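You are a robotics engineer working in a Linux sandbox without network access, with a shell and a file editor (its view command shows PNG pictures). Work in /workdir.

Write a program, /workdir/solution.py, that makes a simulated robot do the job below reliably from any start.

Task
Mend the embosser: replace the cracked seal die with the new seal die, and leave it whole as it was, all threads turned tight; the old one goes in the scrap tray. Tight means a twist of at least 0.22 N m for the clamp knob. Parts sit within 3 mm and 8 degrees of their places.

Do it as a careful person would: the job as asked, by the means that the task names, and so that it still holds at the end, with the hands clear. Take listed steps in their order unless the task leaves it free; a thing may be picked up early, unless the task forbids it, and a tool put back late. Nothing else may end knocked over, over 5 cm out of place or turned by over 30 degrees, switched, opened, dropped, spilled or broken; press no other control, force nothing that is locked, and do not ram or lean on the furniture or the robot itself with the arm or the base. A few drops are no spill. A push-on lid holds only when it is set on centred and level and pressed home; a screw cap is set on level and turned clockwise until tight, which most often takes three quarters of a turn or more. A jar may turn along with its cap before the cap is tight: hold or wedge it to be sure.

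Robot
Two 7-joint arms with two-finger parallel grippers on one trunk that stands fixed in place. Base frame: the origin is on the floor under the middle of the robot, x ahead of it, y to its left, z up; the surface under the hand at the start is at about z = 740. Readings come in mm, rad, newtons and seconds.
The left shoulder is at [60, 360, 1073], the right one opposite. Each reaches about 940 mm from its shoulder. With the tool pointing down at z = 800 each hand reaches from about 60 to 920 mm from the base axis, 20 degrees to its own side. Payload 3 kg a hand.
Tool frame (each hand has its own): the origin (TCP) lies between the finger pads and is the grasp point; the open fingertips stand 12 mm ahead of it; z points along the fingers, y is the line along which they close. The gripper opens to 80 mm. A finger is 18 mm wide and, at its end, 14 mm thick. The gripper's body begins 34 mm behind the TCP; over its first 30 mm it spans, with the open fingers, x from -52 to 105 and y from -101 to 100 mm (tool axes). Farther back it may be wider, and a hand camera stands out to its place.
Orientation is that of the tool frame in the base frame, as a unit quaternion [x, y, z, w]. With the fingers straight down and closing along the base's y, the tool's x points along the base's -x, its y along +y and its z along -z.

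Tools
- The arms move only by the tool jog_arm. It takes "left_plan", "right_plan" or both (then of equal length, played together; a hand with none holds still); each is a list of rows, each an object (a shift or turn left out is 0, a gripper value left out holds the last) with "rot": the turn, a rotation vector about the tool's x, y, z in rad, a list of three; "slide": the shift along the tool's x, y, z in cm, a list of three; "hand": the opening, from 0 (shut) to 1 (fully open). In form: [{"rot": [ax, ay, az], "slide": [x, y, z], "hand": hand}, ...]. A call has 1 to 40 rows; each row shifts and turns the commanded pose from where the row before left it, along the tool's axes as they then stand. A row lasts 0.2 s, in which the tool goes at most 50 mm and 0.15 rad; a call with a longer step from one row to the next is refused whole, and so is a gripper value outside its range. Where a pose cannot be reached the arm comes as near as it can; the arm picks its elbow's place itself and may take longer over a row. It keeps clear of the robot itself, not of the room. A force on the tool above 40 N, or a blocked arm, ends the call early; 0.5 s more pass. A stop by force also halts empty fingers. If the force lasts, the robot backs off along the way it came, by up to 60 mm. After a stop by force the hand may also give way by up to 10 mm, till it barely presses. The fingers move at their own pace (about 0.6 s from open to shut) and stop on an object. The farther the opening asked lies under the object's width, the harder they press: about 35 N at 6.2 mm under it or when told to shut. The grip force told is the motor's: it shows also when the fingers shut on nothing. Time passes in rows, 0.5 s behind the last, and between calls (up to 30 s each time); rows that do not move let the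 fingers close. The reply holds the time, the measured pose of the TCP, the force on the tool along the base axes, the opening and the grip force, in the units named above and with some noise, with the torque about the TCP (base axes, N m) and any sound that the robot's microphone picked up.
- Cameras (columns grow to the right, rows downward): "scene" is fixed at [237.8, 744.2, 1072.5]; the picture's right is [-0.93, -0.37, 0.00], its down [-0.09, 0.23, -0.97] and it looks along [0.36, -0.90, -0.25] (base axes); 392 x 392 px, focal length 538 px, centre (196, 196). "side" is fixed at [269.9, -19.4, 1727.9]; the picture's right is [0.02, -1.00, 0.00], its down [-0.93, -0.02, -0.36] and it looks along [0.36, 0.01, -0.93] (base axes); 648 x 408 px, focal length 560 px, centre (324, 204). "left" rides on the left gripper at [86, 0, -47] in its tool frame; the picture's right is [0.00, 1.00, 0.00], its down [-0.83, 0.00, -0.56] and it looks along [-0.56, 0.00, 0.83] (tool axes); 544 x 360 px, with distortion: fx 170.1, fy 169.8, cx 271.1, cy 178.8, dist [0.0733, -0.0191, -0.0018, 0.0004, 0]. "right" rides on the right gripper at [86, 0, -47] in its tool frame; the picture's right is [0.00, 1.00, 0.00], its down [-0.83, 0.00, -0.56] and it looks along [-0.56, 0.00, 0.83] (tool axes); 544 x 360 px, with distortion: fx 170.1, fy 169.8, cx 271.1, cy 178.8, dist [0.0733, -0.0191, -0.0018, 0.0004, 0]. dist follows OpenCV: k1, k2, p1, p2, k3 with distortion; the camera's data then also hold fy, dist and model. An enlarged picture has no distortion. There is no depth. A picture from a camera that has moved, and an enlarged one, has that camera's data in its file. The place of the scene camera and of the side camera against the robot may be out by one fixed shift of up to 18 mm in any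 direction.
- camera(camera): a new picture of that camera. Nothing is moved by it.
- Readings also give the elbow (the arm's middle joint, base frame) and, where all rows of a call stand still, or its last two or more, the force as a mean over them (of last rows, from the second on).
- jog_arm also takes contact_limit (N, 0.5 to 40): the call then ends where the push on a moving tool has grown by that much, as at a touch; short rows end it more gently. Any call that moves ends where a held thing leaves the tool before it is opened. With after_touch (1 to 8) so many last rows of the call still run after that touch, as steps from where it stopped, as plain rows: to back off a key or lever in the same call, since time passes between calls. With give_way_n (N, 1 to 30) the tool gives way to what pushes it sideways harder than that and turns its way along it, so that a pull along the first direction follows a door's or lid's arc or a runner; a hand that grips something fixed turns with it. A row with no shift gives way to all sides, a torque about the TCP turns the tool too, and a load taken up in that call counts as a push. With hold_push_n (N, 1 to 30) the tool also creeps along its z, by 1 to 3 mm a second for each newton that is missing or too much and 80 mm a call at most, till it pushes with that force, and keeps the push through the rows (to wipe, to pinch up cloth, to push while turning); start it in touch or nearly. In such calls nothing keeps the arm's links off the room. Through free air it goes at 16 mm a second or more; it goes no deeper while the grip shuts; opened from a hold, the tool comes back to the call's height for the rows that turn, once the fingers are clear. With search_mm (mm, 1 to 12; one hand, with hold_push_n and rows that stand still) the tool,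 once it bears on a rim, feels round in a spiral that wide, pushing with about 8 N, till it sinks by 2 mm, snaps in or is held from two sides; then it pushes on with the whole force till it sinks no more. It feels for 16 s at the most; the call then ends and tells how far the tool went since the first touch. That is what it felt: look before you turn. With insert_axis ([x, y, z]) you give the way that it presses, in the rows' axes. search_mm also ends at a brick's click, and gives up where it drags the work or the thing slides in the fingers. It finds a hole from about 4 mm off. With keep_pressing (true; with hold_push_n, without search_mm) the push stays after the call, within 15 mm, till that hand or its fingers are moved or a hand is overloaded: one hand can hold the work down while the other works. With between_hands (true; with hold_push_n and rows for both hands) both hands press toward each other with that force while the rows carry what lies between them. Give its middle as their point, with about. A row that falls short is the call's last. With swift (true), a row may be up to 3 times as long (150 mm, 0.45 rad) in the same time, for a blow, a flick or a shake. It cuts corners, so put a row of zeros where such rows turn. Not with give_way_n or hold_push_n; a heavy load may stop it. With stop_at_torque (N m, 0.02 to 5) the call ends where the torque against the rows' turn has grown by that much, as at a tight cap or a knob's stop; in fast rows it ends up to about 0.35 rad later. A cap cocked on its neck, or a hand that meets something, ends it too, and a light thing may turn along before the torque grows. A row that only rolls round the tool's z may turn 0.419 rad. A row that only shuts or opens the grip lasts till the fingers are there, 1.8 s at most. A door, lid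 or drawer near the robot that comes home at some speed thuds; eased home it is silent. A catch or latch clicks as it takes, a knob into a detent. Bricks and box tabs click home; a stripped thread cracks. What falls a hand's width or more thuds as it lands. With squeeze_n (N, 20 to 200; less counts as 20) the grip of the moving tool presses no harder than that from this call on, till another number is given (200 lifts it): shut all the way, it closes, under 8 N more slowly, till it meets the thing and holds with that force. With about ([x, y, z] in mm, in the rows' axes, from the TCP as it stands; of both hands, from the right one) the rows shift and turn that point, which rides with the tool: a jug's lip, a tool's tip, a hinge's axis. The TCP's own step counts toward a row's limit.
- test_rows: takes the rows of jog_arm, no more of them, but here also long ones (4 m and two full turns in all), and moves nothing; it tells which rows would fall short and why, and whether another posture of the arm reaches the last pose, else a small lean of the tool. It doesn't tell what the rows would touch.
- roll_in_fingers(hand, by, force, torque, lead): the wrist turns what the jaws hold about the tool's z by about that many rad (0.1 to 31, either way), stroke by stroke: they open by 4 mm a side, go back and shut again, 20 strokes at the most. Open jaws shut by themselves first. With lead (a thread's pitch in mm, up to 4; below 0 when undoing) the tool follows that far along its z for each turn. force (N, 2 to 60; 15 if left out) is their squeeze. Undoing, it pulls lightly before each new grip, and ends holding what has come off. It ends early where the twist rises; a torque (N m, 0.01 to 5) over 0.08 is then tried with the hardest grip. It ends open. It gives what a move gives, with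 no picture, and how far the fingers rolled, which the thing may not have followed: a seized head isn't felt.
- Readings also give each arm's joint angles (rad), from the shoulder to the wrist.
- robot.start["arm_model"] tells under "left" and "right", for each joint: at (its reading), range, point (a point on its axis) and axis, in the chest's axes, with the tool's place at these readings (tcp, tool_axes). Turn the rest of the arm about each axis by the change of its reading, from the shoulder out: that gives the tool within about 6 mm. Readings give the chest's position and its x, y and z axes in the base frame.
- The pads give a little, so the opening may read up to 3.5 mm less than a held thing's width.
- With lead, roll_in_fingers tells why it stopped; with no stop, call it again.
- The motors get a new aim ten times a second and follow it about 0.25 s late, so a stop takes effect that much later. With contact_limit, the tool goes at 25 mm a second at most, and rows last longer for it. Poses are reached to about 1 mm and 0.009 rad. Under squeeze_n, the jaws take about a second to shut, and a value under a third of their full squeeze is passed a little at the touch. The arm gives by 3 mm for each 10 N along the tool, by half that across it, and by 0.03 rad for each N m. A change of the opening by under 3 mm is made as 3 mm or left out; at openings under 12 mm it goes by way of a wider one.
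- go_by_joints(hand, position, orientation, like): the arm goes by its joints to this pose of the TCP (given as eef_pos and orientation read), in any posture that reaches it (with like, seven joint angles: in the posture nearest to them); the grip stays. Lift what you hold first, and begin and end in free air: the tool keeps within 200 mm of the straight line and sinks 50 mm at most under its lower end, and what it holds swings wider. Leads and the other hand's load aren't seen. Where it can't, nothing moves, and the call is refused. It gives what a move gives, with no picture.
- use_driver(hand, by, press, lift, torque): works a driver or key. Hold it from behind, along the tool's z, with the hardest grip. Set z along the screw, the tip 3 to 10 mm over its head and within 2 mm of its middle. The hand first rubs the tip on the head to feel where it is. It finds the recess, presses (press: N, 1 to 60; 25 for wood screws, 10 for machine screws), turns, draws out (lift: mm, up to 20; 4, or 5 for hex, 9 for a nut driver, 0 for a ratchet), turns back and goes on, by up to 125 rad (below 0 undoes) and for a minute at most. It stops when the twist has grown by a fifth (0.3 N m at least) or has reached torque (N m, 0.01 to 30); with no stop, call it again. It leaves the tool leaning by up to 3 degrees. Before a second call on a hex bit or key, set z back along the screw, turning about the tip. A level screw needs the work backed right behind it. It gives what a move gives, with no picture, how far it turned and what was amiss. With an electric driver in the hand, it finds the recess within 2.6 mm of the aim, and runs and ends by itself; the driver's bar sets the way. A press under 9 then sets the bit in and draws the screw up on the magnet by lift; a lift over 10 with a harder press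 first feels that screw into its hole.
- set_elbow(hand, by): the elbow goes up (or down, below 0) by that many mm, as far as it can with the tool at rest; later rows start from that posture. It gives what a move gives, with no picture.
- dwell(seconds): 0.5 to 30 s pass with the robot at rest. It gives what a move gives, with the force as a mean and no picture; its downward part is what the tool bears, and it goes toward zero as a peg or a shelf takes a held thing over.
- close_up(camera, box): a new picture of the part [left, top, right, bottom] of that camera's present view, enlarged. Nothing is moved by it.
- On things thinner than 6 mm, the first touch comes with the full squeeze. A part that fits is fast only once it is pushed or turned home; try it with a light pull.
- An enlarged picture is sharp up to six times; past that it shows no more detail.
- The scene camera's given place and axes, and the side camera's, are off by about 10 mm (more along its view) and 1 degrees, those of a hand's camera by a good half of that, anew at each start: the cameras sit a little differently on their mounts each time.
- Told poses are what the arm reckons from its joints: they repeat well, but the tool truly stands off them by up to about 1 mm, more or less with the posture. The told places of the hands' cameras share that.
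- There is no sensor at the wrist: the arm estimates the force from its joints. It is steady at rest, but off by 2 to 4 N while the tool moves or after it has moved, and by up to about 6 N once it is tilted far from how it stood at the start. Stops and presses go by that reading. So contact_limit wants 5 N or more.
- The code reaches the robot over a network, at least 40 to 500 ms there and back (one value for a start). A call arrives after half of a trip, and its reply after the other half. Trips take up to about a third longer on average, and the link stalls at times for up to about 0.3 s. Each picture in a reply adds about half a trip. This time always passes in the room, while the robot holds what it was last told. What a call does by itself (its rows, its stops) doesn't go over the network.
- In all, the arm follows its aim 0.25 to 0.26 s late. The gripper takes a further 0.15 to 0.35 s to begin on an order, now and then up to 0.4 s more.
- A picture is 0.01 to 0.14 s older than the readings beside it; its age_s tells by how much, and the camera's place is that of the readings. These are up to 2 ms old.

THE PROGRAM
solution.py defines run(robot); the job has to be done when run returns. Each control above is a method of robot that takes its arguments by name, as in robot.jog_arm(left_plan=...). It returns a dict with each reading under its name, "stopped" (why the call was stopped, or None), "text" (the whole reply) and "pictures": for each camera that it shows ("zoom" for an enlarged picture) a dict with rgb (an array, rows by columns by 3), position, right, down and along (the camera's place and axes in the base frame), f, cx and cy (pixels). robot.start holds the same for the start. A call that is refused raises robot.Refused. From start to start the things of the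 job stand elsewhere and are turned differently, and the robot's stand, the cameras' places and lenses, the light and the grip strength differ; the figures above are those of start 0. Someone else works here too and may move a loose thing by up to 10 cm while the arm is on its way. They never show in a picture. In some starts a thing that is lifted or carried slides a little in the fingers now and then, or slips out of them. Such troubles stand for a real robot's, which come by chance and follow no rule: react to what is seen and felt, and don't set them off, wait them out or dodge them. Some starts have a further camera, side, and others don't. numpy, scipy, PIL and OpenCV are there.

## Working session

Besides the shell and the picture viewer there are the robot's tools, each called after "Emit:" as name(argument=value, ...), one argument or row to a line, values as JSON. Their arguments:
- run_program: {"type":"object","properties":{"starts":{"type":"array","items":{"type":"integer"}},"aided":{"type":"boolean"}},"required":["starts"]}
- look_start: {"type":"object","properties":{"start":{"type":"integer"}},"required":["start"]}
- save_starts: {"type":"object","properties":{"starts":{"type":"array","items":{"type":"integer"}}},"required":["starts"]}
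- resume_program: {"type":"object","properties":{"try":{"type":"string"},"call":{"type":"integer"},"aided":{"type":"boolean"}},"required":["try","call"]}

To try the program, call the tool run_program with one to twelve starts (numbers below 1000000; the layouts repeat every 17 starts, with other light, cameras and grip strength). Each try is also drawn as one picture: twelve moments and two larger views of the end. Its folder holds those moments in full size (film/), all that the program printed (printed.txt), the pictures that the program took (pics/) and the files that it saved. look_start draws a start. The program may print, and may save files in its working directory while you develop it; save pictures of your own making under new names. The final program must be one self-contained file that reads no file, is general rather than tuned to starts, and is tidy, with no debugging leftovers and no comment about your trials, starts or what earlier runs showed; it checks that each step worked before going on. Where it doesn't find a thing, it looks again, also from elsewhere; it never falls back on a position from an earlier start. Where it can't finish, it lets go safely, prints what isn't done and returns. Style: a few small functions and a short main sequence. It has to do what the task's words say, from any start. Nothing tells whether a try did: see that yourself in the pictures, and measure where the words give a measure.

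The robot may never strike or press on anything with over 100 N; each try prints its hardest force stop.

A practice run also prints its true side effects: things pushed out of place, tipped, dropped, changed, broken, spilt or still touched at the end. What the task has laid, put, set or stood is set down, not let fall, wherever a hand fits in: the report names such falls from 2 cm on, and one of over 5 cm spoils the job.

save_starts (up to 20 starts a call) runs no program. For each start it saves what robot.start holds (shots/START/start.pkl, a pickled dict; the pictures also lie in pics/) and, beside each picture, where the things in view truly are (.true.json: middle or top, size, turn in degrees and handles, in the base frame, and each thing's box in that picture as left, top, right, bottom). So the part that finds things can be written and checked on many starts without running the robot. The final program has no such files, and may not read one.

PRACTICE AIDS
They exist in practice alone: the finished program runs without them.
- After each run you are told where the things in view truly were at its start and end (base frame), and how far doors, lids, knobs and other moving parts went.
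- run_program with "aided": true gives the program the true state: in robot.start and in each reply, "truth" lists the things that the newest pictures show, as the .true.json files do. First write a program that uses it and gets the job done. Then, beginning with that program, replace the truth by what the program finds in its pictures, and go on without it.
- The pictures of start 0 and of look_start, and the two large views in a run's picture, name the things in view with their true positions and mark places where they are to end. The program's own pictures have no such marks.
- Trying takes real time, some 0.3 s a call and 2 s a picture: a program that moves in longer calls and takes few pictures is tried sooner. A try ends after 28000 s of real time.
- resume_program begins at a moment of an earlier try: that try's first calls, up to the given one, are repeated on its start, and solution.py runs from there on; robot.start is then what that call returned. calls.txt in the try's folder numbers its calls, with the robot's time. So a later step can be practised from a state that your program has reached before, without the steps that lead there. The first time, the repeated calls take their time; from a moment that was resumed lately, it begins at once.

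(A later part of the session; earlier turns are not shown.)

Emit:
run_program(
  starts=[160,161,162,163,164,165,166,167,168,169,170,171],
)

```text
start 160: the program ran to its end; ended at 584 s after 146 calls; force stops 0; side effects: none; picture: runs/052_start160/film.png
truly, at the start (base frame, mm): seal die middle [766.0, -253.0, 748.0], turned 53.0 degrees; embosser head middle [730.0, -50.0, 806.0], turned -90.0 degrees; clamp knob middle [770.0, -50.0, 842.0], turned -90.0 degrees; cracked seal die middle [692.0, -50.0, 768.0], turned -90.0 degrees; scrap tray top [725.0, 230.0, 744.0], turned -90.0 degrees; scrap tray middle [725.0, 230.0, 754.0], turned -90.0 degrees; embosser plunger middle [690.0, -50.0, 815.0], slid to -0.0 (shut 0.0, open 4.0)
truly, at the end (base frame, mm): seal die middle [693.0, -50.0, 768.0], turned -90.0 degrees; embosser head middle [730.0, -50.0, 806.0], turned -90.0 degrees; clamp knob middle [770.0, -50.0, 842.0], turned -125.0 degrees; cracked seal die middle [729.0, 228.0, 752.0], turned -121.0 degrees; scrap tray top [725.0, 230.0, 744.0], turned -90.0 degrees; scrap tray middle [725.0, 230.0, 754.0], turned -90.0 degrees
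truly, parts that move: embosser plunger slides from 0 (shut) to 4 (open) mm: -0 at the start, -0 to -0 on the way, -0 at the end
The embosser is mended.

start 161: the program ran to its end; ended at 645 s after 167 calls; force stops 0; side effects: none; picture: runs/052_start161/film.png
truly, at the start (base frame, mm): seal die middle [588.0, -165.0, 748.0], turned -10.0 degrees; embosser head middle [580.0, -50.0, 806.0], turned -90.0 degrees; clamp knob middle [620.0, -50.0, 842.0], turned -90.0 degrees; cracked seal die middle [542.0, -50.0, 768.0], turned -90.0 degrees; scrap tray top [575.0, 230.0, 744.0], turned -90.0 degrees; scrap tray middle [575.0, 230.0, 754.0], turned -90.0 degrees; embosser plunger middle [540.0, -50.0, 815.0], slid to -0.0 (shut 0.0, open 4.0)
truly, at the end (base frame, mm): seal die middle [543.0, -51.0, 768.0], turned -90.0 degrees; embosser head middle [580.0, -50.0, 806.0], turned -90.0 degrees; clamp knob middle [620.0, -50.0, 842.0], turned 145.0 degrees; cracked seal die middle [577.0, 231.0, 752.0], turned -60.0 degrees; scrap tray top [575.0, 230.0, 744.0], turned -90.0 degrees; scrap tray middle [575.0, 230.0, 754.0], turned -90.0 degrees
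truly, parts that move: embosser plunger slides from 0 (shut) to 4 (open) mm: -0 at the start, -0 to -0 on the way, -0 at the end
Trying again: the head slipped out of the fingers
The embosser is mended.

start 162: the program ran to its end; ended at 635 s after 164 calls; force stops 0; side effects: none; picture: runs/052_start162/film.png
truly, at the start (base frame, mm): seal die middle [704.0, -256.0, 748.0], turned 119.0 degrees; embosser head middle [730.0, -100.0, 806.0], turned -90.0 degrees; clamp knob middle [770.0, -100.0, 842.0], turned -90.0 degrees; cracked seal die middle [692.0, -100.0, 768.0], turned -90.0 degrees; scrap tray top [725.0, 180.0, 744.0], turned -90.0 degrees; embosser plunger middle [690.0, -100.0, 815.0], slid to -0.0 (shut 0.0, open 4.0); scrap tray middle [725.0, 180.0, 754.0], turned -90.0 degrees
truly, at the end (base frame, mm): seal die middle [693.0, -100.0, 768.0], turned -90.0 degrees; embosser head middle [730.0, -100.0, 806.0], turned -90.0 degrees; clamp knob middle [770.0, -100.0, 842.0], turned -83.0 degrees; cracked seal die middle [724.0, 180.0, 752.0], turned 119.0 degrees; scrap tray top [725.0, 180.0, 744.0], turned -90.0 degrees; scrap tray middle [725.0, 180.0, 754.0], turned -90.0 degrees
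truly, parts that move: embosser plunger slides from 0 (shut) to 4 (open) mm: -0 at the start, -0 to -0 on the way, -0 at the end
Trying again: the head slipped out of the fingers
The embosser is mended.

start 163: the program ran to its end; ended at 689 s after 169 calls; force stops 0; side effects: none; picture: runs/052_start163/film.png
truly, at the start (base frame, mm): seal die middle [600.0, -131.0, 748.0], turned 179.0 degrees; embosser head middle [730.0, -150.0, 806.0], turned -90.0 degrees; clamp knob middle [770.0, -150.0, 842.0], turned -90.0 degrees; cracked seal die middle [692.0, -150.0, 768.0], turned -90.0 degrees; scrap tray top [725.0, 130.0, 744.0], turned -90.0 degrees; embosser plunger middle [690.0, -150.0, 815.0], slid to -0.0 (shut 0.0, open 4.0); scrap tray middle [725.0, 130.0, 754.0], turned -90.0 degrees
truly, at the end (base frame, mm): seal die middle [693.0, -150.0, 768.0], turned -88.0 degrees; embosser head middle [730.0, -150.0, 806.0], turned -90.0 degrees; clamp knob middle [770.0, -150.0, 842.0], turned -169.0 degrees; cracked seal die middle [723.0, 128.0, 752.0], turned 120.0 degrees; scrap tray top [725.0, 130.0, 744.0], turned -90.0 degrees; embosser plunger middle [690.0, -150.0, 815.0], slid to -0.0 (shut 0.0, open 4.0)
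truly, parts that move: embosser plunger slides from 0 (shut) to 4 (open) mm: -0 at the start, -0 to -0 on the way, -0 at the end
The embosser is mended.

start 164: the program ran to its end; ended at 589 s after 146 calls; force stops 0; side effects: none; picture: runs/052_start164/film.png
truly, at the start (base frame, mm): seal die middle [751.0, 44.0, 748.0], turned -135.0 degrees; embosser head middle [730.0, -100.0, 806.0], turned -90.0 degrees; clamp knob middle [770.0, -100.0, 842.0], turned -90.0 degrees; cracked seal die middle [692.0, -100.0, 768.0], turned -90.0 degrees; scrap tray top [725.0, 180.0, 744.0], turned -90.0 degrees; embosser plunger middle [690.0, -100.0, 815.0], slid to -0.0 (shut 0.0, open 4.0); scrap tray middle [725.0, 180.0, 754.0], turned -90.0 degrees
truly, at the end (base frame, mm): seal die middle [692.0, -100.0, 768.0], turned -92.0 degrees; embosser head middle [730.0, -100.0, 806.0], turned -90.0 degrees; clamp knob middle [770.0, -100.0, 842.0], turned 103.0 degrees; cracked seal die middle [728.0, 179.0, 752.0], turned -121.0 degrees; scrap tray top [725.0, 180.0, 744.0], turned -90.0 degrees; scrap tray middle [725.0, 180.0, 754.0], turned -90.0 degrees
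truly, parts that move: embosser plunger slides from 0 (shut) to 4 (open) mm: -0 at the start, -0 to -0 on the way, -0 at the end
The embosser is mended.

start 165: the program ran to its end; ended at 563 s after 142 calls; force stops 0; side effects: none; picture: runs/052_start165/film.png
truly, at the start (base frame, mm): seal die middle [440.0, -74.0, 748.0], turned -60.0 degrees; embosser head middle [580.0, -150.0, 806.0], turned -90.0 degrees; clamp knob middle [620.0, -150.0, 842.0], turned -90.0 degrees; cracked seal die middle [542.0, -150.0, 768.0], turned -90.0 degrees; scrap tray top [575.0, 130.0, 744.0], turned -90.0 degrees; embosser plunger middle [540.0, -150.0, 815.0], slid to -0.0 (shut 0.0, open 4.0); scrap tray middle [575.0, 130.0, 754.0], turned -90.0 degrees
truly, at the end (base frame, mm): seal die middle [543.0, -150.0, 768.0], turned -91.0 degrees; embosser head middle [580.0, -150.0, 806.0], turned -90.0 degrees; clamp knob middle [620.0, -150.0, 842.0], turned 148.0 degrees; cracked seal die middle [572.0, 131.0, 752.0], turned 58.0 degrees; scrap tray top [575.0, 130.0, 744.0], turned -90.0 degrees; embosser plunger middle [540.0, -150.0, 815.0], slid to -0.0 (shut 0.0, open 4.0); scrap tray middle [575.0, 130.0, 754.0], turned -90.0 degrees
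truly, parts that move: embosser plunger slides from 0 (shut) to 4 (open) mm: -0 at the start, -0 to -0 on the way, -0 at the end
Trying again: the fingers did not close on the knob
The embosser is mended.

start 166: the program ran to its end; ended at 605 s after 147 calls; force stops 0; side effects: none; picture: runs/052_start166/film.png
truly, at the start (base frame, mm): seal die middle [722.0, -228.0, 748.0], turned 6.0 degrees; embosser head middle [680.0, -50.0, 806.0], turned -90.0 degrees; clamp knob middle [720.0, -50.0, 842.0], turned -90.0 degrees; cracked seal die middle [642.0, -50.0, 768.0], turned -90.0 degrees; scrap tray top [675.0, 230.0, 744.0], turned -90.0 degrees; scrap tray middle [675.0, 230.0, 754.0], turned -90.0 degrees; embosser plunger middle [640.0, -50.0, 815.0], slid to -0.0 (shut 0.0, open 4.0)
truly, at the end (base frame, mm): seal die middle [642.0, -51.0, 768.0], turned -91.0 degrees; embosser head middle [680.0, -48.0, 806.0], turned -93.0 degrees; clamp knob middle [720.0, -50.0, 842.0], turned -121.0 degrees; cracked seal die middle [674.0, 229.0, 752.0], turned 119.0 degrees; scrap tray top [675.0, 230.0, 744.0], turned -90.0 degrees; scrap tray middle [675.0, 230.0, 754.0], turned -90.0 degrees
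truly, parts that move: embosser plunger slides from 0 (shut) to 4 (open) mm: -0 at the start, -0 to -0 on the way, -0 at the end
The embosser is mended.

start 167: the program ran to its end; ended at 789 s after 247 calls; force stops 0; side effects: none; picture: runs/052_start167/film.png
truly, at the start (base frame, mm): seal die middle [517.0, -133.0, 748.0], turned 104.0 degrees; embosser head middle [630.0, 0.0, 806.0], turned -90.0 degrees; clamp knob middle [670.0, 0.0, 842.0], turned -90.0 degrees; cracked seal die middle [592.0, 0.0, 768.0], turned -90.0 degrees; scrap tray top [625.0, 280.0, 744.0], turned -90.0 degrees; scrap tray middle [625.0, 280.0, 754.0], turned -90.0 degrees; embosser plunger middle [590.0, 0.0, 815.0], slid to -0.0 (shut 0.0, open 4.0); leaflet middle [859.0, 22.0, 873.0], turned -81.0 degrees
truly, at the end (base frame, mm): seal die middle [592.0, 0.0, 768.0], turned -90.0 degrees; embosser head middle [630.0, 0.0, 806.0], turned -90.0 degrees; clamp knob middle [670.0, 0.0, 842.0], turned 124.0 degrees; cracked seal die middle [627.0, 279.0, 752.0], turned -120.0 degrees; scrap tray top [625.0, 280.0, 744.0], turned -90.0 degrees; scrap tray middle [625.0, 280.0, 754.0], turned -90.0 degrees
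truly, parts that move: embosser plunger slides from 0 (shut) to 4 (open) mm: -0 at the start, -0 to -0 on the way, -0 at the end
Trying again: the head slipped out of the fingers
Trying again: the head slipped out of the fingers
Trying again: the head slipped out of the fingers
Trying again: the new die slipped out of the fingers
The embosser is mended.

start 168: the program ran to its end; ended at 562 s after 147 calls; force stops 0; side effects: none; picture: runs/052_start168/film.png
truly, at the start (base frame, mm): seal die middle [729.0, -302.0, 748.0], turned -66.0 degrees; embosser head middle [630.0, -50.0, 806.0], turned -90.0 degrees; clamp knob middle [670.0, -50.0, 842.0], turned -90.0 degrees; cracked seal die middle [592.0, -50.0, 768.0], turned -90.0 degrees; scrap tray top [625.0, 230.0, 744.0], turned -90.0 degrees; embosser plunger middle [590.0, -50.0, 815.0], slid to -0.0 (shut 0.0, open 4.0); scrap tray middle [625.0, 230.0, 754.0], turned -90.0 degrees
truly, at the end (base frame, mm): seal die middle [592.0, -51.0, 768.0], turned -88.0 degrees; embosser head middle [630.0, -50.0, 806.0], turned -90.0 degrees; clamp knob middle [670.0, -50.0, 842.0], turned -169.0 degrees; cracked seal die middle [627.0, 231.0, 752.0], turned -60.0 degrees; scrap tray top [625.0, 230.0, 744.0], turned -90.0 degrees; scrap tray middle [625.0, 230.0, 754.0], turned -90.0 degrees
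truly, parts that move: embosser plunger slides from 0 (shut) to 4 (open) mm: -0 at the start, -0 to -0 on the way, -0 at the end
The embosser is mended.

start 169: the program ran to its end; ended at 633 s after 147 calls; force stops 0; side effects: none; picture: runs/052_start169/film.png
truly, at the start (base frame, mm): seal die middle [546.0, -77.0, 748.0], turned 130.0 degrees; embosser head middle [630.0, 50.0, 806.0], turned -90.0 degrees; clamp knob middle [670.0, 50.0, 842.0], turned -90.0 degrees; cracked seal die middle [592.0, 50.0, 768.0], turned -90.0 degrees; scrap tray top [625.0, 330.0, 744.0], turned -90.0 degrees; embosser plunger middle [590.0, 50.0, 815.0], slid to -0.0 (shut 0.0, open 4.0); leaflet middle [869.0, 50.0, 873.0], turned -76.0 degrees; scrap tray middle [625.0, 330.0, 754.0], turned -90.0 degrees
truly, at the end (base frame, mm): seal die middle [593.0, 50.0, 768.0], turned -90.0 degrees; embosser head middle [630.0, 50.0, 806.0], turned -90.0 degrees; clamp knob middle [670.0, 50.0, 842.0], turned 100.0 degrees; cracked seal die middle [627.0, 331.0, 752.0], turned -60.0 degrees; scrap tray top [625.0, 330.0, 744.0], turned -90.0 degrees; scrap tray middle [625.0, 330.0, 754.0], turned -90.0 degrees
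truly, parts that move: embosser plunger slides from 0 (shut) to 4 (open) mm: -0 at the start, -0 to -0 on the way, -0 at the end
The embosser is mended.

start 170: the program ran to its end; ended at 604 s after 146 calls; force stops 0; side effects: none; picture: runs/052_start170/film.png
truly, at the start (base frame, mm): seal die middle [587.0, -179.0, 748.0], turned 122.0 degrees; embosser head middle [630.0, -50.0, 806.0], turned -90.0 degrees; clamp knob middle [670.0, -50.0, 842.0], turned -90.0 degrees; cracked seal die middle [592.0, -50.0, 768.0], turned -90.0 degrees; scrap tray top [625.0, 230.0, 744.0], turned -90.0 degrees; embosser plunger middle [590.0, -50.0, 815.0], slid to -0.0 (shut 0.0, open 4.0); scrap tray middle [625.0, 230.0, 754.0], turned -90.0 degrees
truly, at the end (base frame, mm): seal die middle [593.0, -50.0, 768.0], turned -90.0 degrees; embosser head middle [630.0, -50.0, 806.0], turned -90.0 degrees; clamp knob middle [670.0, -50.0, 842.0], turned -25.0 degrees; cracked seal die middle [626.0, 231.0, 752.0], turned -60.0 degrees; scrap tray top [625.0, 230.0, 744.0], turned -90.0 degrees; scrap tray middle [625.0, 230.0, 754.0], turned -90.0 degrees
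truly, parts that move: embosser plunger slides from 0 (shut) to 4 (open) mm: -0 at the start, -0 to -0 on the way, -0 at the end
The embosser is mended.

start 171: the program ran to its end; ended at 597 s after 168 calls; force stops 0; side effects: none; picture: runs/052_start171/film.png
truly, at the start (base frame, mm): seal die middle [793.0, -17.0, 748.0], turned 139.0 degrees; embosser head middle [680.0, -50.0, 806.0], turned -90.0 degrees; clamp knob middle [720.0, -50.0, 842.0], turned -90.0 degrees; cracked seal die middle [642.0, -50.0, 768.0], turned -90.0 degrees; scrap tray top [675.0, 230.0, 744.0], turned -90.0 degrees; scrap tray middle [675.0, 230.0, 754.0], turned -90.0 degrees; embosser plunger middle [640.0, -50.0, 815.0], slid to -0.0 (shut 0.0, open 4.0)
truly, at the end (base frame, mm): seal die middle [643.0, -51.0, 768.0], turned -90.0 degrees; embosser head middle [680.0, -50.0, 806.0], turned -90.0 degrees; clamp knob middle [720.0, -50.0, 842.0], turned -169.0 degrees; cracked seal die middle [678.0, 229.0, 752.0], turned -121.0 degrees; scrap tray top [675.0, 230.0, 744.0], turned -90.0 degrees; scrap tray middle [675.0, 230.0, 754.0], turned -90.0 degrees
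truly, parts that move: embosser plunger slides from 0 (shut) to 4 (open) mm: -0 at the start, -0 to -0 on the way, -0 at the end
The embosser is mended.
```

```bash
cd /workdir && python3 dev/ends.py 52; cat dev/ends.py | head -20
```

```text
# last enlarged picture (the seated knob) and the end scene of each try of a run
import glob,sys,cv2,numpy as np
ims=[]
for d in sorted(glob.glob(f'/workdir/runs/{int(sys.argv[1]):03d}_start*')):
    z=cv2.imread(sorted(glob.glob(d+'/pics/*zoom.png'),key=lambda f:int(f.split('/')[-1].split('_')[0]))[-1])[:,92:452]
    e=cv2.imread(sorted(glob.glob(d+'/film/*.png'))[-1])
    im=np.hstack([cv2.resize(e,(300,300),interpolation=cv2.INTER_AREA),cv2.resize(z,(300,300),interpolation=cv2.INTER_AREA)[:,50:250]])
    cv2.putText(im,d.split('start')[-1],(3,16),0,0.6,(0,255,255),2); ims.append(im)
while len(ims)%3: ims.append(ims[0]*0)
cv2.imwrite('/tmp/m.png',np.vstack([np.hstack(ims[i:i+3]) for i in range(0,len(ims),3)]))
```

View /tmp/m.png

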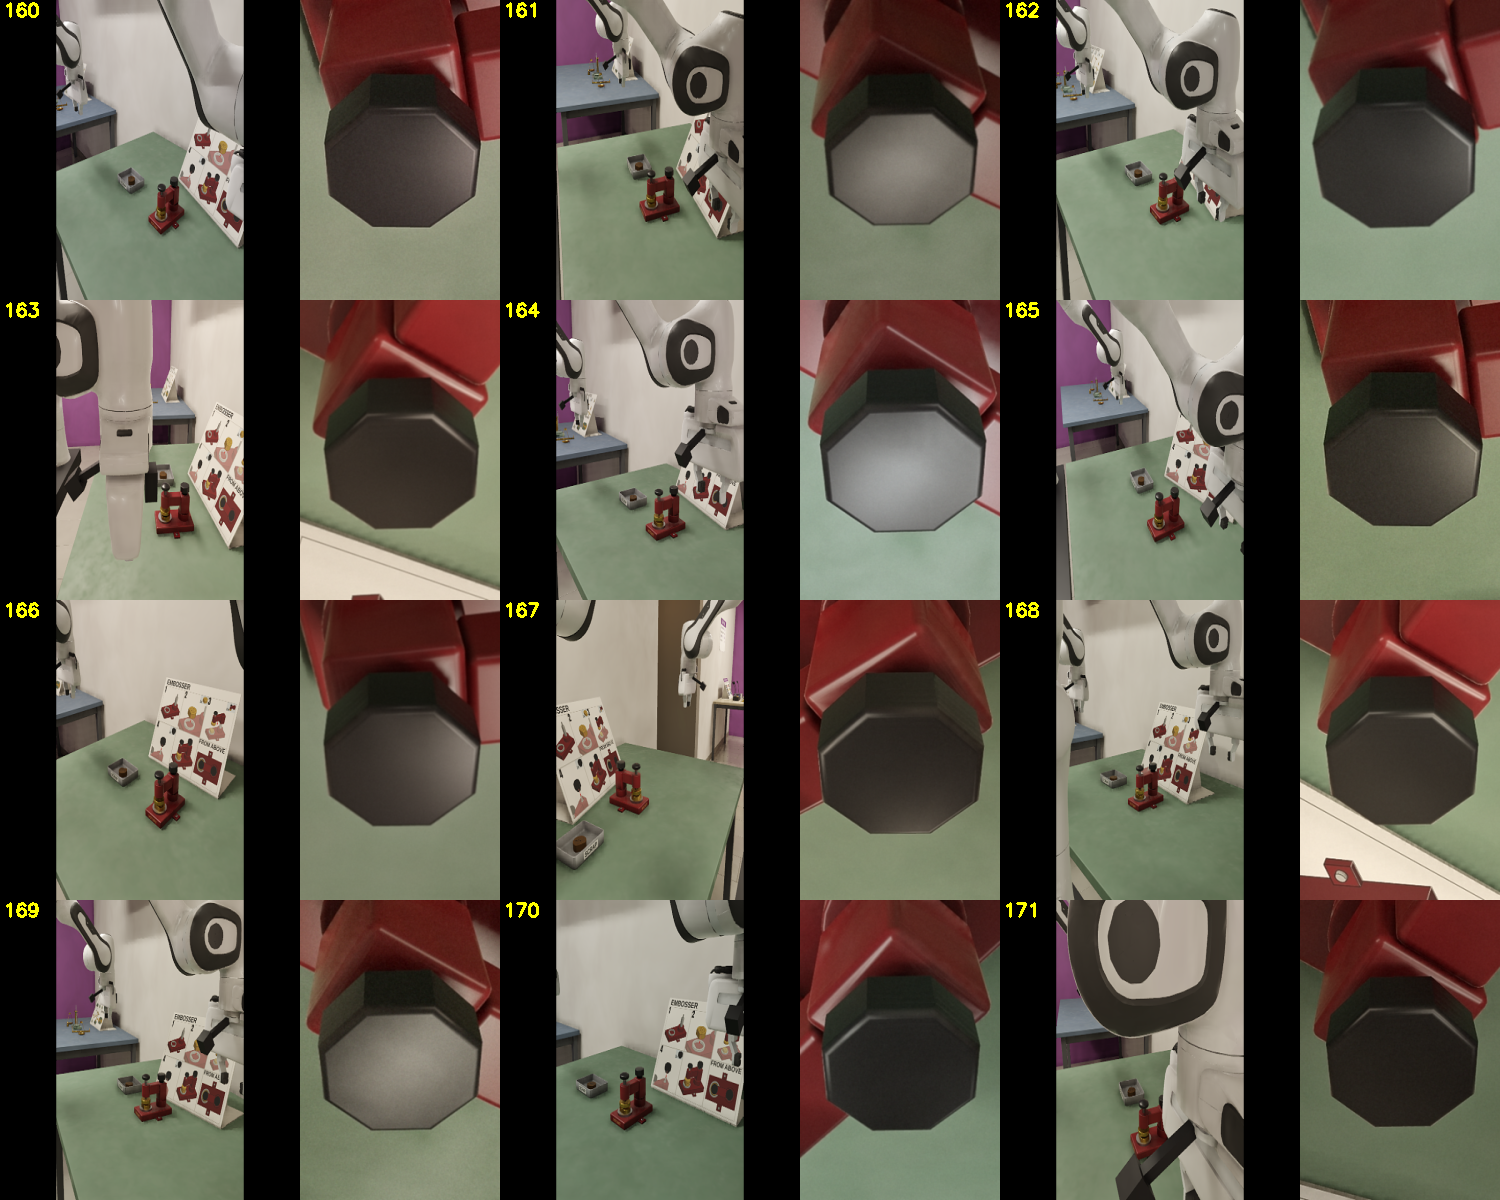

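Emit:
run_program(
  starts=[172,173,174,175,176,177,178,179,180,181,182,183],
)

```text
start 172: the program ran to its end; ended at 568 s after 147 calls; force stops 0; side effects: none; picture: runs/053_start172/film.png
truly, at the start (base frame, mm): seal die middle [666.0, 124.0, 748.0], turned 116.0 degrees; embosser head middle [730.0, 0.0, 806.0], turned -90.0 degrees; clamp knob middle [770.0, 0.0, 842.0], turned -90.0 degrees; cracked seal die middle [692.0, 0.0, 768.0], turned -90.0 degrees; scrap tray top [725.0, 280.0, 744.0], turned -90.0 degrees; embosser plunger middle [690.0, 0.0, 815.0], slid to -0.0 (shut 0.0, open 4.0); scrap tray middle [725.0, 280.0, 754.0], turned -90.0 degrees
truly, at the end (base frame, mm): seal die middle [693.0, 0.0, 768.0], turned -92.0 degrees; embosser head middle [730.0, 0.0, 806.0], turned -90.0 degrees; clamp knob middle [770.0, 0.0, 842.0], turned -36.0 degrees; cracked seal die middle [729.0, 279.0, 752.0], turned -119.0 degrees; scrap tray top [725.0, 280.0, 744.0], turned -90.0 degrees; scrap tray middle [725.0, 280.0, 754.0], turned -90.0 degrees
truly, parts that move: embosser plunger slides from 0 (shut) to 4 (open) mm: -0 at the start, -0 to -0 on the way, -0 at the end
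The embosser is mended.

start 173: the program ran to its end; ended at 606 s after 162 calls; force stops 1, the hardest at 40 N; side effects: none; picture: runs/053_start173/film.png
truly, at the start (base frame, mm): seal die middle [613.0, 100.0, 748.0], turned -98.0 degrees; embosser head middle [680.0, 0.0, 806.0], turned -90.0 degrees; clamp knob middle [720.0, 0.0, 842.0], turned -90.0 degrees; cracked seal die middle [642.0, 0.0, 768.0], turned -90.0 degrees; scrap tray top [675.0, 280.0, 744.0], turned -90.0 degrees; scrap tray middle [675.0, 280.0, 754.0], turned -90.0 degrees; embosser plunger middle [640.0, 0.0, 815.0], slid to -0.0 (shut 0.0, open 4.0)
truly, at the end (base frame, mm): seal die middle [643.0, 0.0, 768.0], turned -89.0 degrees; embosser head middle [680.0, 0.0, 806.0], turned -90.0 degrees; clamp knob middle [720.0, 0.0, 842.0], turned 122.0 degrees; cracked seal die middle [677.0, 279.0, 752.0], turned -119.0 degrees; scrap tray top [675.0, 280.0, 744.0], turned -90.0 degrees; scrap tray middle [675.0, 280.0, 754.0], turned -90.0 degrees
truly, parts that move: embosser plunger slides from 0 (shut) to 4 (open) mm: -0 at the start, -0 to -0 on the way, -0 at the end
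Trying again: the head slipped out of the fingers
The embosser is mended.

start 174: the program ran to its end; ended at 574 s after 135 calls; force stops 0; side effects: none; picture: runs/053_start174/film.png
truly, at the start (base frame, mm): seal die middle [690.0, -242.0, 748.0], turned 44.0 degrees; embosser head middle [630.0, -150.0, 806.0], turned -90.0 degrees; clamp knob middle [670.0, -150.0, 842.0], turned -90.0 degrees; cracked seal die middle [592.0, -150.0, 768.0], turned -90.0 degrees; scrap tray top [625.0, 130.0, 744.0], turned -90.0 degrees; embosser plunger middle [590.0, -150.0, 815.0], slid to -0.0 (shut 0.0, open 4.0); scrap tray middle [625.0, 130.0, 754.0], turned -90.0 degrees
truly, at the end (base frame, mm): seal die middle [592.0, -150.0, 768.0], turned -89.0 degrees; embosser head middle [630.0, -150.0, 806.0], turned -90.0 degrees; clamp knob middle [670.0, -150.0, 842.0], turned 55.0 degrees; cracked seal die middle [627.0, 129.0, 752.0], turned -121.0 degrees; scrap tray top [625.0, 130.0, 744.0], turned -90.0 degrees; embosser plunger middle [590.0, -150.0, 815.0], slid to -0.0 (shut 0.0, open 4.0); scrap tray middle [625.0, 130.0, 754.0], turned -90.0 degrees
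truly, parts that move: embosser plunger slides from 0 (shut) to 4 (open) mm: -0 at the start, -0 to -0 on the way, -0 at the end
The embosser is mended.

start 175: the program ran to its end; ended at 554 s after 147 calls; force stops 0; side effects: none; picture: runs/053_start175/film.png
truly, at the start (base frame, mm): seal die middle [669.0, 90.0, 748.0], turned -71.0 degrees; embosser head middle [680.0, -50.0, 806.0], turned -90.0 degrees; clamp knob middle [720.0, -50.0, 842.0], turned -90.0 degrees; cracked seal die middle [642.0, -50.0, 768.0], turned -90.0 degrees; scrap tray top [675.0, 230.0, 744.0], turned -90.0 degrees; embosser plunger middle [640.0, -50.0, 815.0], slid to -0.0 (shut 0.0, open 4.0); scrap tray middle [675.0, 230.0, 754.0], turned -90.0 degrees; leaflet middle [958.0, -122.0, 873.0], turned -100.0 degrees
truly, at the end (base frame, mm): seal die middle [642.0, -50.0, 768.0], turned -91.0 degrees; embosser head middle [680.0, -50.0, 806.0], turned -90.0 degrees; clamp knob middle [720.0, -50.0, 842.0], turned -167.0 degrees; cracked seal die middle [673.0, 229.0, 752.0], turned 120.0 degrees; scrap tray top [675.0, 230.0, 744.0], turned -90.0 degrees; scrap tray middle [675.0, 230.0, 754.0], turned -90.0 degrees
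truly, parts that move: embosser plunger slides from 0 (shut) to 4 (open) mm: -0 at the start, -0 to -0 on the way, -0 at the end
The embosser is mended.

start 176: the program ran to its end; ended at 588 s after 147 calls; force stops 0; side effects: none; picture: runs/053_start176/film.png
truly, at the start (base frame, mm): seal die middle [713.0, -168.0, 748.0], turned -12.0 degrees; embosser head middle [730.0, -50.0, 806.0], turned -90.0 degrees; clamp knob middle [770.0, -50.0, 842.0], turned -90.0 degrees; cracked seal die middle [692.0, -50.0, 768.0], turned -90.0 degrees; scrap tray top [725.0, 230.0, 744.0], turned -90.0 degrees; embosser plunger middle [690.0, -50.0, 815.0], slid to -0.0 (shut 0.0, open 4.0); scrap tray middle [725.0, 230.0, 754.0], turned -90.0 degrees
truly, at the end (base frame, mm): seal die middle [693.0, -49.0, 768.0], turned -91.0 degrees; embosser head middle [730.0, -50.0, 806.0], turned -90.0 degrees; clamp knob middle [770.0, -50.0, 842.0], turned -123.0 degrees; cracked seal die middle [727.0, 231.0, 752.0], turned -61.0 degrees; scrap tray top [725.0, 230.0, 744.0], turned -90.0 degrees; scrap tray middle [725.0, 230.0, 754.0], turned -90.0 degrees
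truly, parts that move: embosser plunger slides from 0 (shut) to 4 (open) mm: -0 at the start, -0 to -0 on the way, -0 at the end
The embosser is mended.

start 177: the program ran to its end; ended at 583 s after 147 calls; force stops 0; side effects: none; picture: runs/053_start177/film.png
truly, at the start (base frame, mm): seal die middle [766.0, -253.0, 748.0], turned 53.0 degrees; embosser head middle [730.0, -50.0, 806.0], turned -90.0 degrees; clamp knob middle [770.0, -50.0, 842.0], turned -90.0 degrees; cracked seal die middle [692.0, -50.0, 768.0], turned -90.0 degrees; scrap tray top [725.0, 230.0, 744.0], turned -90.0 degrees; embosser plunger middle [690.0, -50.0, 815.0], slid to -0.0 (shut 0.0, open 4.0); scrap tray middle [725.0, 230.0, 754.0], turned -90.0 degrees
truly, at the end (base frame, mm): seal die middle [693.0, -50.0, 768.0], turned -90.0 degrees; embosser head middle [730.0, -50.0, 806.0], turned -90.0 degrees; clamp knob middle [770.0, -50.0, 842.0], turned -34.0 degrees; cracked seal die middle [727.0, 228.0, 752.0], turned -120.0 degrees; scrap tray top [725.0, 230.0, 744.0], turned -90.0 degrees; scrap tray middle [725.0, 230.0, 754.0], turned -90.0 degrees
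truly, parts that move: embosser plunger slides from 0 (shut) to 4 (open) mm: -0 at the start, -0 to -0 on the way, -0 at the end
The embosser is mended.

start 178: the program ran to its end; ended at 616 s after 175 calls; force stops 0; side effects: none; picture: runs/053_start178/film.png
truly, at the start (base frame, mm): seal die middle [588.0, -164.0, 748.0], turned -10.0 degrees; embosser head middle [580.0, -50.0, 806.0], turned -90.0 degrees; clamp knob middle [620.0, -50.0, 842.0], turned -90.0 degrees; cracked seal die middle [542.0, -50.0, 768.0], turned -90.0 degrees; scrap tray top [575.0, 230.0, 744.0], turned -90.0 degrees; scrap tray middle [575.0, 230.0, 754.0], turned -90.0 degrees; embosser plunger middle [540.0, -50.0, 815.0], slid to -0.0 (shut 0.0, open 4.0); leaflet middle [840.0, -51.0, 873.0], turned -94.0 degrees
truly, at the end (base frame, mm): seal die middle [542.0, -49.0, 768.0], turned -90.0 degrees; embosser head middle [580.0, -50.0, 806.0], turned -90.0 degrees; clamp knob middle [620.0, -50.0, 842.0], turned 146.0 degrees; cracked seal die middle [579.0, 228.0, 752.0], turned -121.0 degrees; scrap tray top [575.0, 230.0, 744.0], turned -90.0 degrees; scrap tray middle [575.0, 230.0, 754.0], turned -90.0 degrees
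truly, parts that move: embosser plunger slides from 0 (shut) to 4 (open) mm: -0 at the start, -0 to -0 on the way, -0 at the end
Trying again: the head has been moved
The embosser is mended.

start 179: the program ran to its end; ended at 592 s after 146 calls; force stops 0; side effects: none; picture: runs/053_start179/film.png
truly, at the start (base frame, mm): seal die middle [704.0, -256.0, 748.0], turned 119.0 degrees; embosser head middle [730.0, -100.0, 806.0], turned -90.0 degrees; clamp knob middle [770.0, -100.0, 842.0], turned -90.0 degrees; cracked seal die middle [692.0, -100.0, 768.0], turned -90.0 degrees; scrap tray top [725.0, 180.0, 744.0], turned -90.0 degrees; embosser plunger middle [690.0, -100.0, 815.0], slid to -0.0 (shut 0.0, open 4.0)
truly, at the end (base frame, mm): seal die middle [693.0, -100.0, 768.0], turned -91.0 degrees; embosser head middle [730.0, -100.0, 806.0], turned -90.0 degrees; clamp knob middle [770.0, -100.0, 842.0], turned -148.0 degrees; cracked seal die middle [727.0, 182.0, 752.0], turned -61.0 degrees; scrap tray top [725.0, 180.0, 744.0], turned -90.0 degrees; scrap tray middle [725.0, 180.0, 754.0], turned -90.0 degrees
truly, parts that move: embosser plunger slides from 0 (shut) to 4 (open) mm: -0 at the start, -0 to -0 on the way, -0 at the end
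The embosser is mended.

start 180: the program ran to its end; ended at 645 s after 170 calls; force stops 0; side effects: none; picture: runs/053_start180/film.png
truly, at the start (base frame, mm): seal die middle [600.0, -131.0, 748.0], turned 179.0 degrees; embosser head middle [730.0, -150.0, 806.0], turned -90.0 degrees; clamp knob middle [770.0, -150.0, 842.0], turned -90.0 degrees; cracked seal die middle [692.0, -150.0, 768.0], turned -90.0 degrees; scrap tray top [725.0, 130.0, 744.0], turned -90.0 degrees; scrap tray middle [725.0, 130.0, 754.0], turned -90.0 degrees; embosser plunger middle [690.0, -150.0, 815.0], slid to -0.0 (shut 0.0, open 4.0)
truly, at the end (base frame, mm): seal die middle [692.0, -150.0, 768.0], turned -89.0 degrees; embosser head middle [730.0, -150.0, 806.0], turned -90.0 degrees; clamp knob middle [770.0, -150.0, 842.0], turned -125.0 degrees; cracked seal die middle [723.0, 130.0, 752.0], turned 62.0 degrees; scrap tray top [725.0, 130.0, 744.0], turned -90.0 degrees; embosser plunger middle [690.0, -150.0, 815.0], slid to -0.0 (shut 0.0, open 4.0)
truly, parts that move: embosser plunger slides from 0 (shut) to 4 (open) mm: -0 at the start, -0 to -0 on the way, -0 at the end
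The embosser is mended.

start 181: the program ran to its end; ended at 622 s after 166 calls; force stops 0; side effects: none; picture: runs/053_start181/film.png
truly, at the start (base frame, mm): seal die middle [751.0, 44.0, 748.0], turned -135.0 degrees; embosser head middle [730.0, -100.0, 806.0], turned -90.0 degrees; clamp knob middle [770.0, -100.0, 842.0], turned -90.0 degrees; cracked seal die middle [692.0, -100.0, 768.0], turned -90.0 degrees; scrap tray top [725.0, 180.0, 744.0], turned -90.0 degrees; scrap tray middle [725.0, 180.0, 754.0], turned -90.0 degrees; embosser plunger middle [690.0, -100.0, 815.0], slid to -0.0 (shut 0.0, open 4.0)
truly, at the end (base frame, mm): seal die middle [693.0, -99.0, 768.0], turned -90.0 degrees; embosser head middle [730.0, -100.0, 806.0], turned -90.0 degrees; clamp knob middle [770.0, -100.0, 842.0], turned -168.0 degrees; cracked seal die middle [728.0, 180.0, 752.0], turned -61.0 degrees; scrap tray top [725.0, 180.0, 744.0], turned -90.0 degrees; scrap tray middle [725.0, 180.0, 754.0], turned -90.0 degrees
truly, parts that move: embosser plunger slides from 0 (shut) to 4 (open) mm: -0 at the start, -0 to -0 on the way, -0 at the end
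Trying again: the head slipped out of the fingers
The embosser is mended.

start 182: the program ran to its end; ended at 548 s after 127 calls; force stops 0; side effects: none; picture: runs/053_start182/film.png
truly, at the start (base frame, mm): seal die middle [440.0, -73.0, 748.0], turned -60.0 degrees; embosser head middle [580.0, -150.0, 806.0], turned -90.0 degrees; clamp knob middle [620.0, -150.0, 842.0], turned -90.0 degrees; cracked seal die middle [542.0, -150.0, 768.0], turned -90.0 degrees; scrap tray top [575.0, 130.0, 744.0], turned -90.0 degrees; embosser plunger middle [540.0, -150.0, 815.0], slid to -0.0 (shut 0.0, open 4.0); scrap tray middle [575.0, 130.0, 754.0], turned -90.0 degrees; leaflet middle [889.0, -42.0, 873.0], turned -69.0 degrees
truly, at the end (base frame, mm): seal die middle [543.0, -149.0, 768.0], turned -91.0 degrees; embosser head middle [580.0, -150.0, 806.0], turned -90.0 degrees; clamp knob middle [620.0, -150.0, 842.0], turned 34.0 degrees; cracked seal die middle [578.0, 128.0, 752.0], turned -121.0 degrees; scrap tray top [575.0, 130.0, 744.0], turned -90.0 degrees; embosser plunger middle [540.0, -150.0, 815.0], slid to -0.0 (shut 0.0, open 4.0); scrap tray middle [575.0, 130.0, 754.0], turned -90.0 degrees
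truly, parts that move: embosser plunger slides from 0 (shut) to 4 (open) mm: -0 at the start, -0 to -0 on the way, -0 at the end
The embosser is mended.

start 183: the program ran to its end; ended at 588 s after 146 calls; force stops 0; side effects: none; picture: runs/053_start183/film.png
truly, at the start (base frame, mm): seal die middle [722.0, -228.0, 748.0], turned 6.0 degrees; embosser head middle [680.0, -50.0, 806.0], turned -90.0 degrees; clamp knob middle [720.0, -50.0, 842.0], turned -90.0 degrees; cracked seal die middle [642.0, -50.0, 768.0], turned -90.0 degrees; scrap tray top [675.0, 230.0, 744.0], turned -90.0 degrees; embosser plunger middle [640.0, -50.0, 815.0], slid to -0.0 (shut 0.0, open 4.0); scrap tray middle [675.0, 230.0, 754.0], turned -90.0 degrees
truly, at the end (base frame, mm): seal die middle [642.0, -50.0, 768.0], turned -91.0 degrees; embosser head middle [680.0, -50.0, 806.0], turned -91.0 degrees; clamp knob middle [720.0, -50.0, 842.0], turned -12.0 degrees; cracked seal die middle [674.0, 228.0, 752.0], turned 121.0 degrees; scrap tray top [675.0, 230.0, 744.0], turned -90.0 degrees; scrap tray middle [675.0, 230.0, 754.0], turned -90.0 degrees
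truly, parts that move: embosser plunger slides from 0 (shut) to 4 (open) mm: -0 at the start, -0 to -0 on the way, -0 at the end
The embosser is mended.
```

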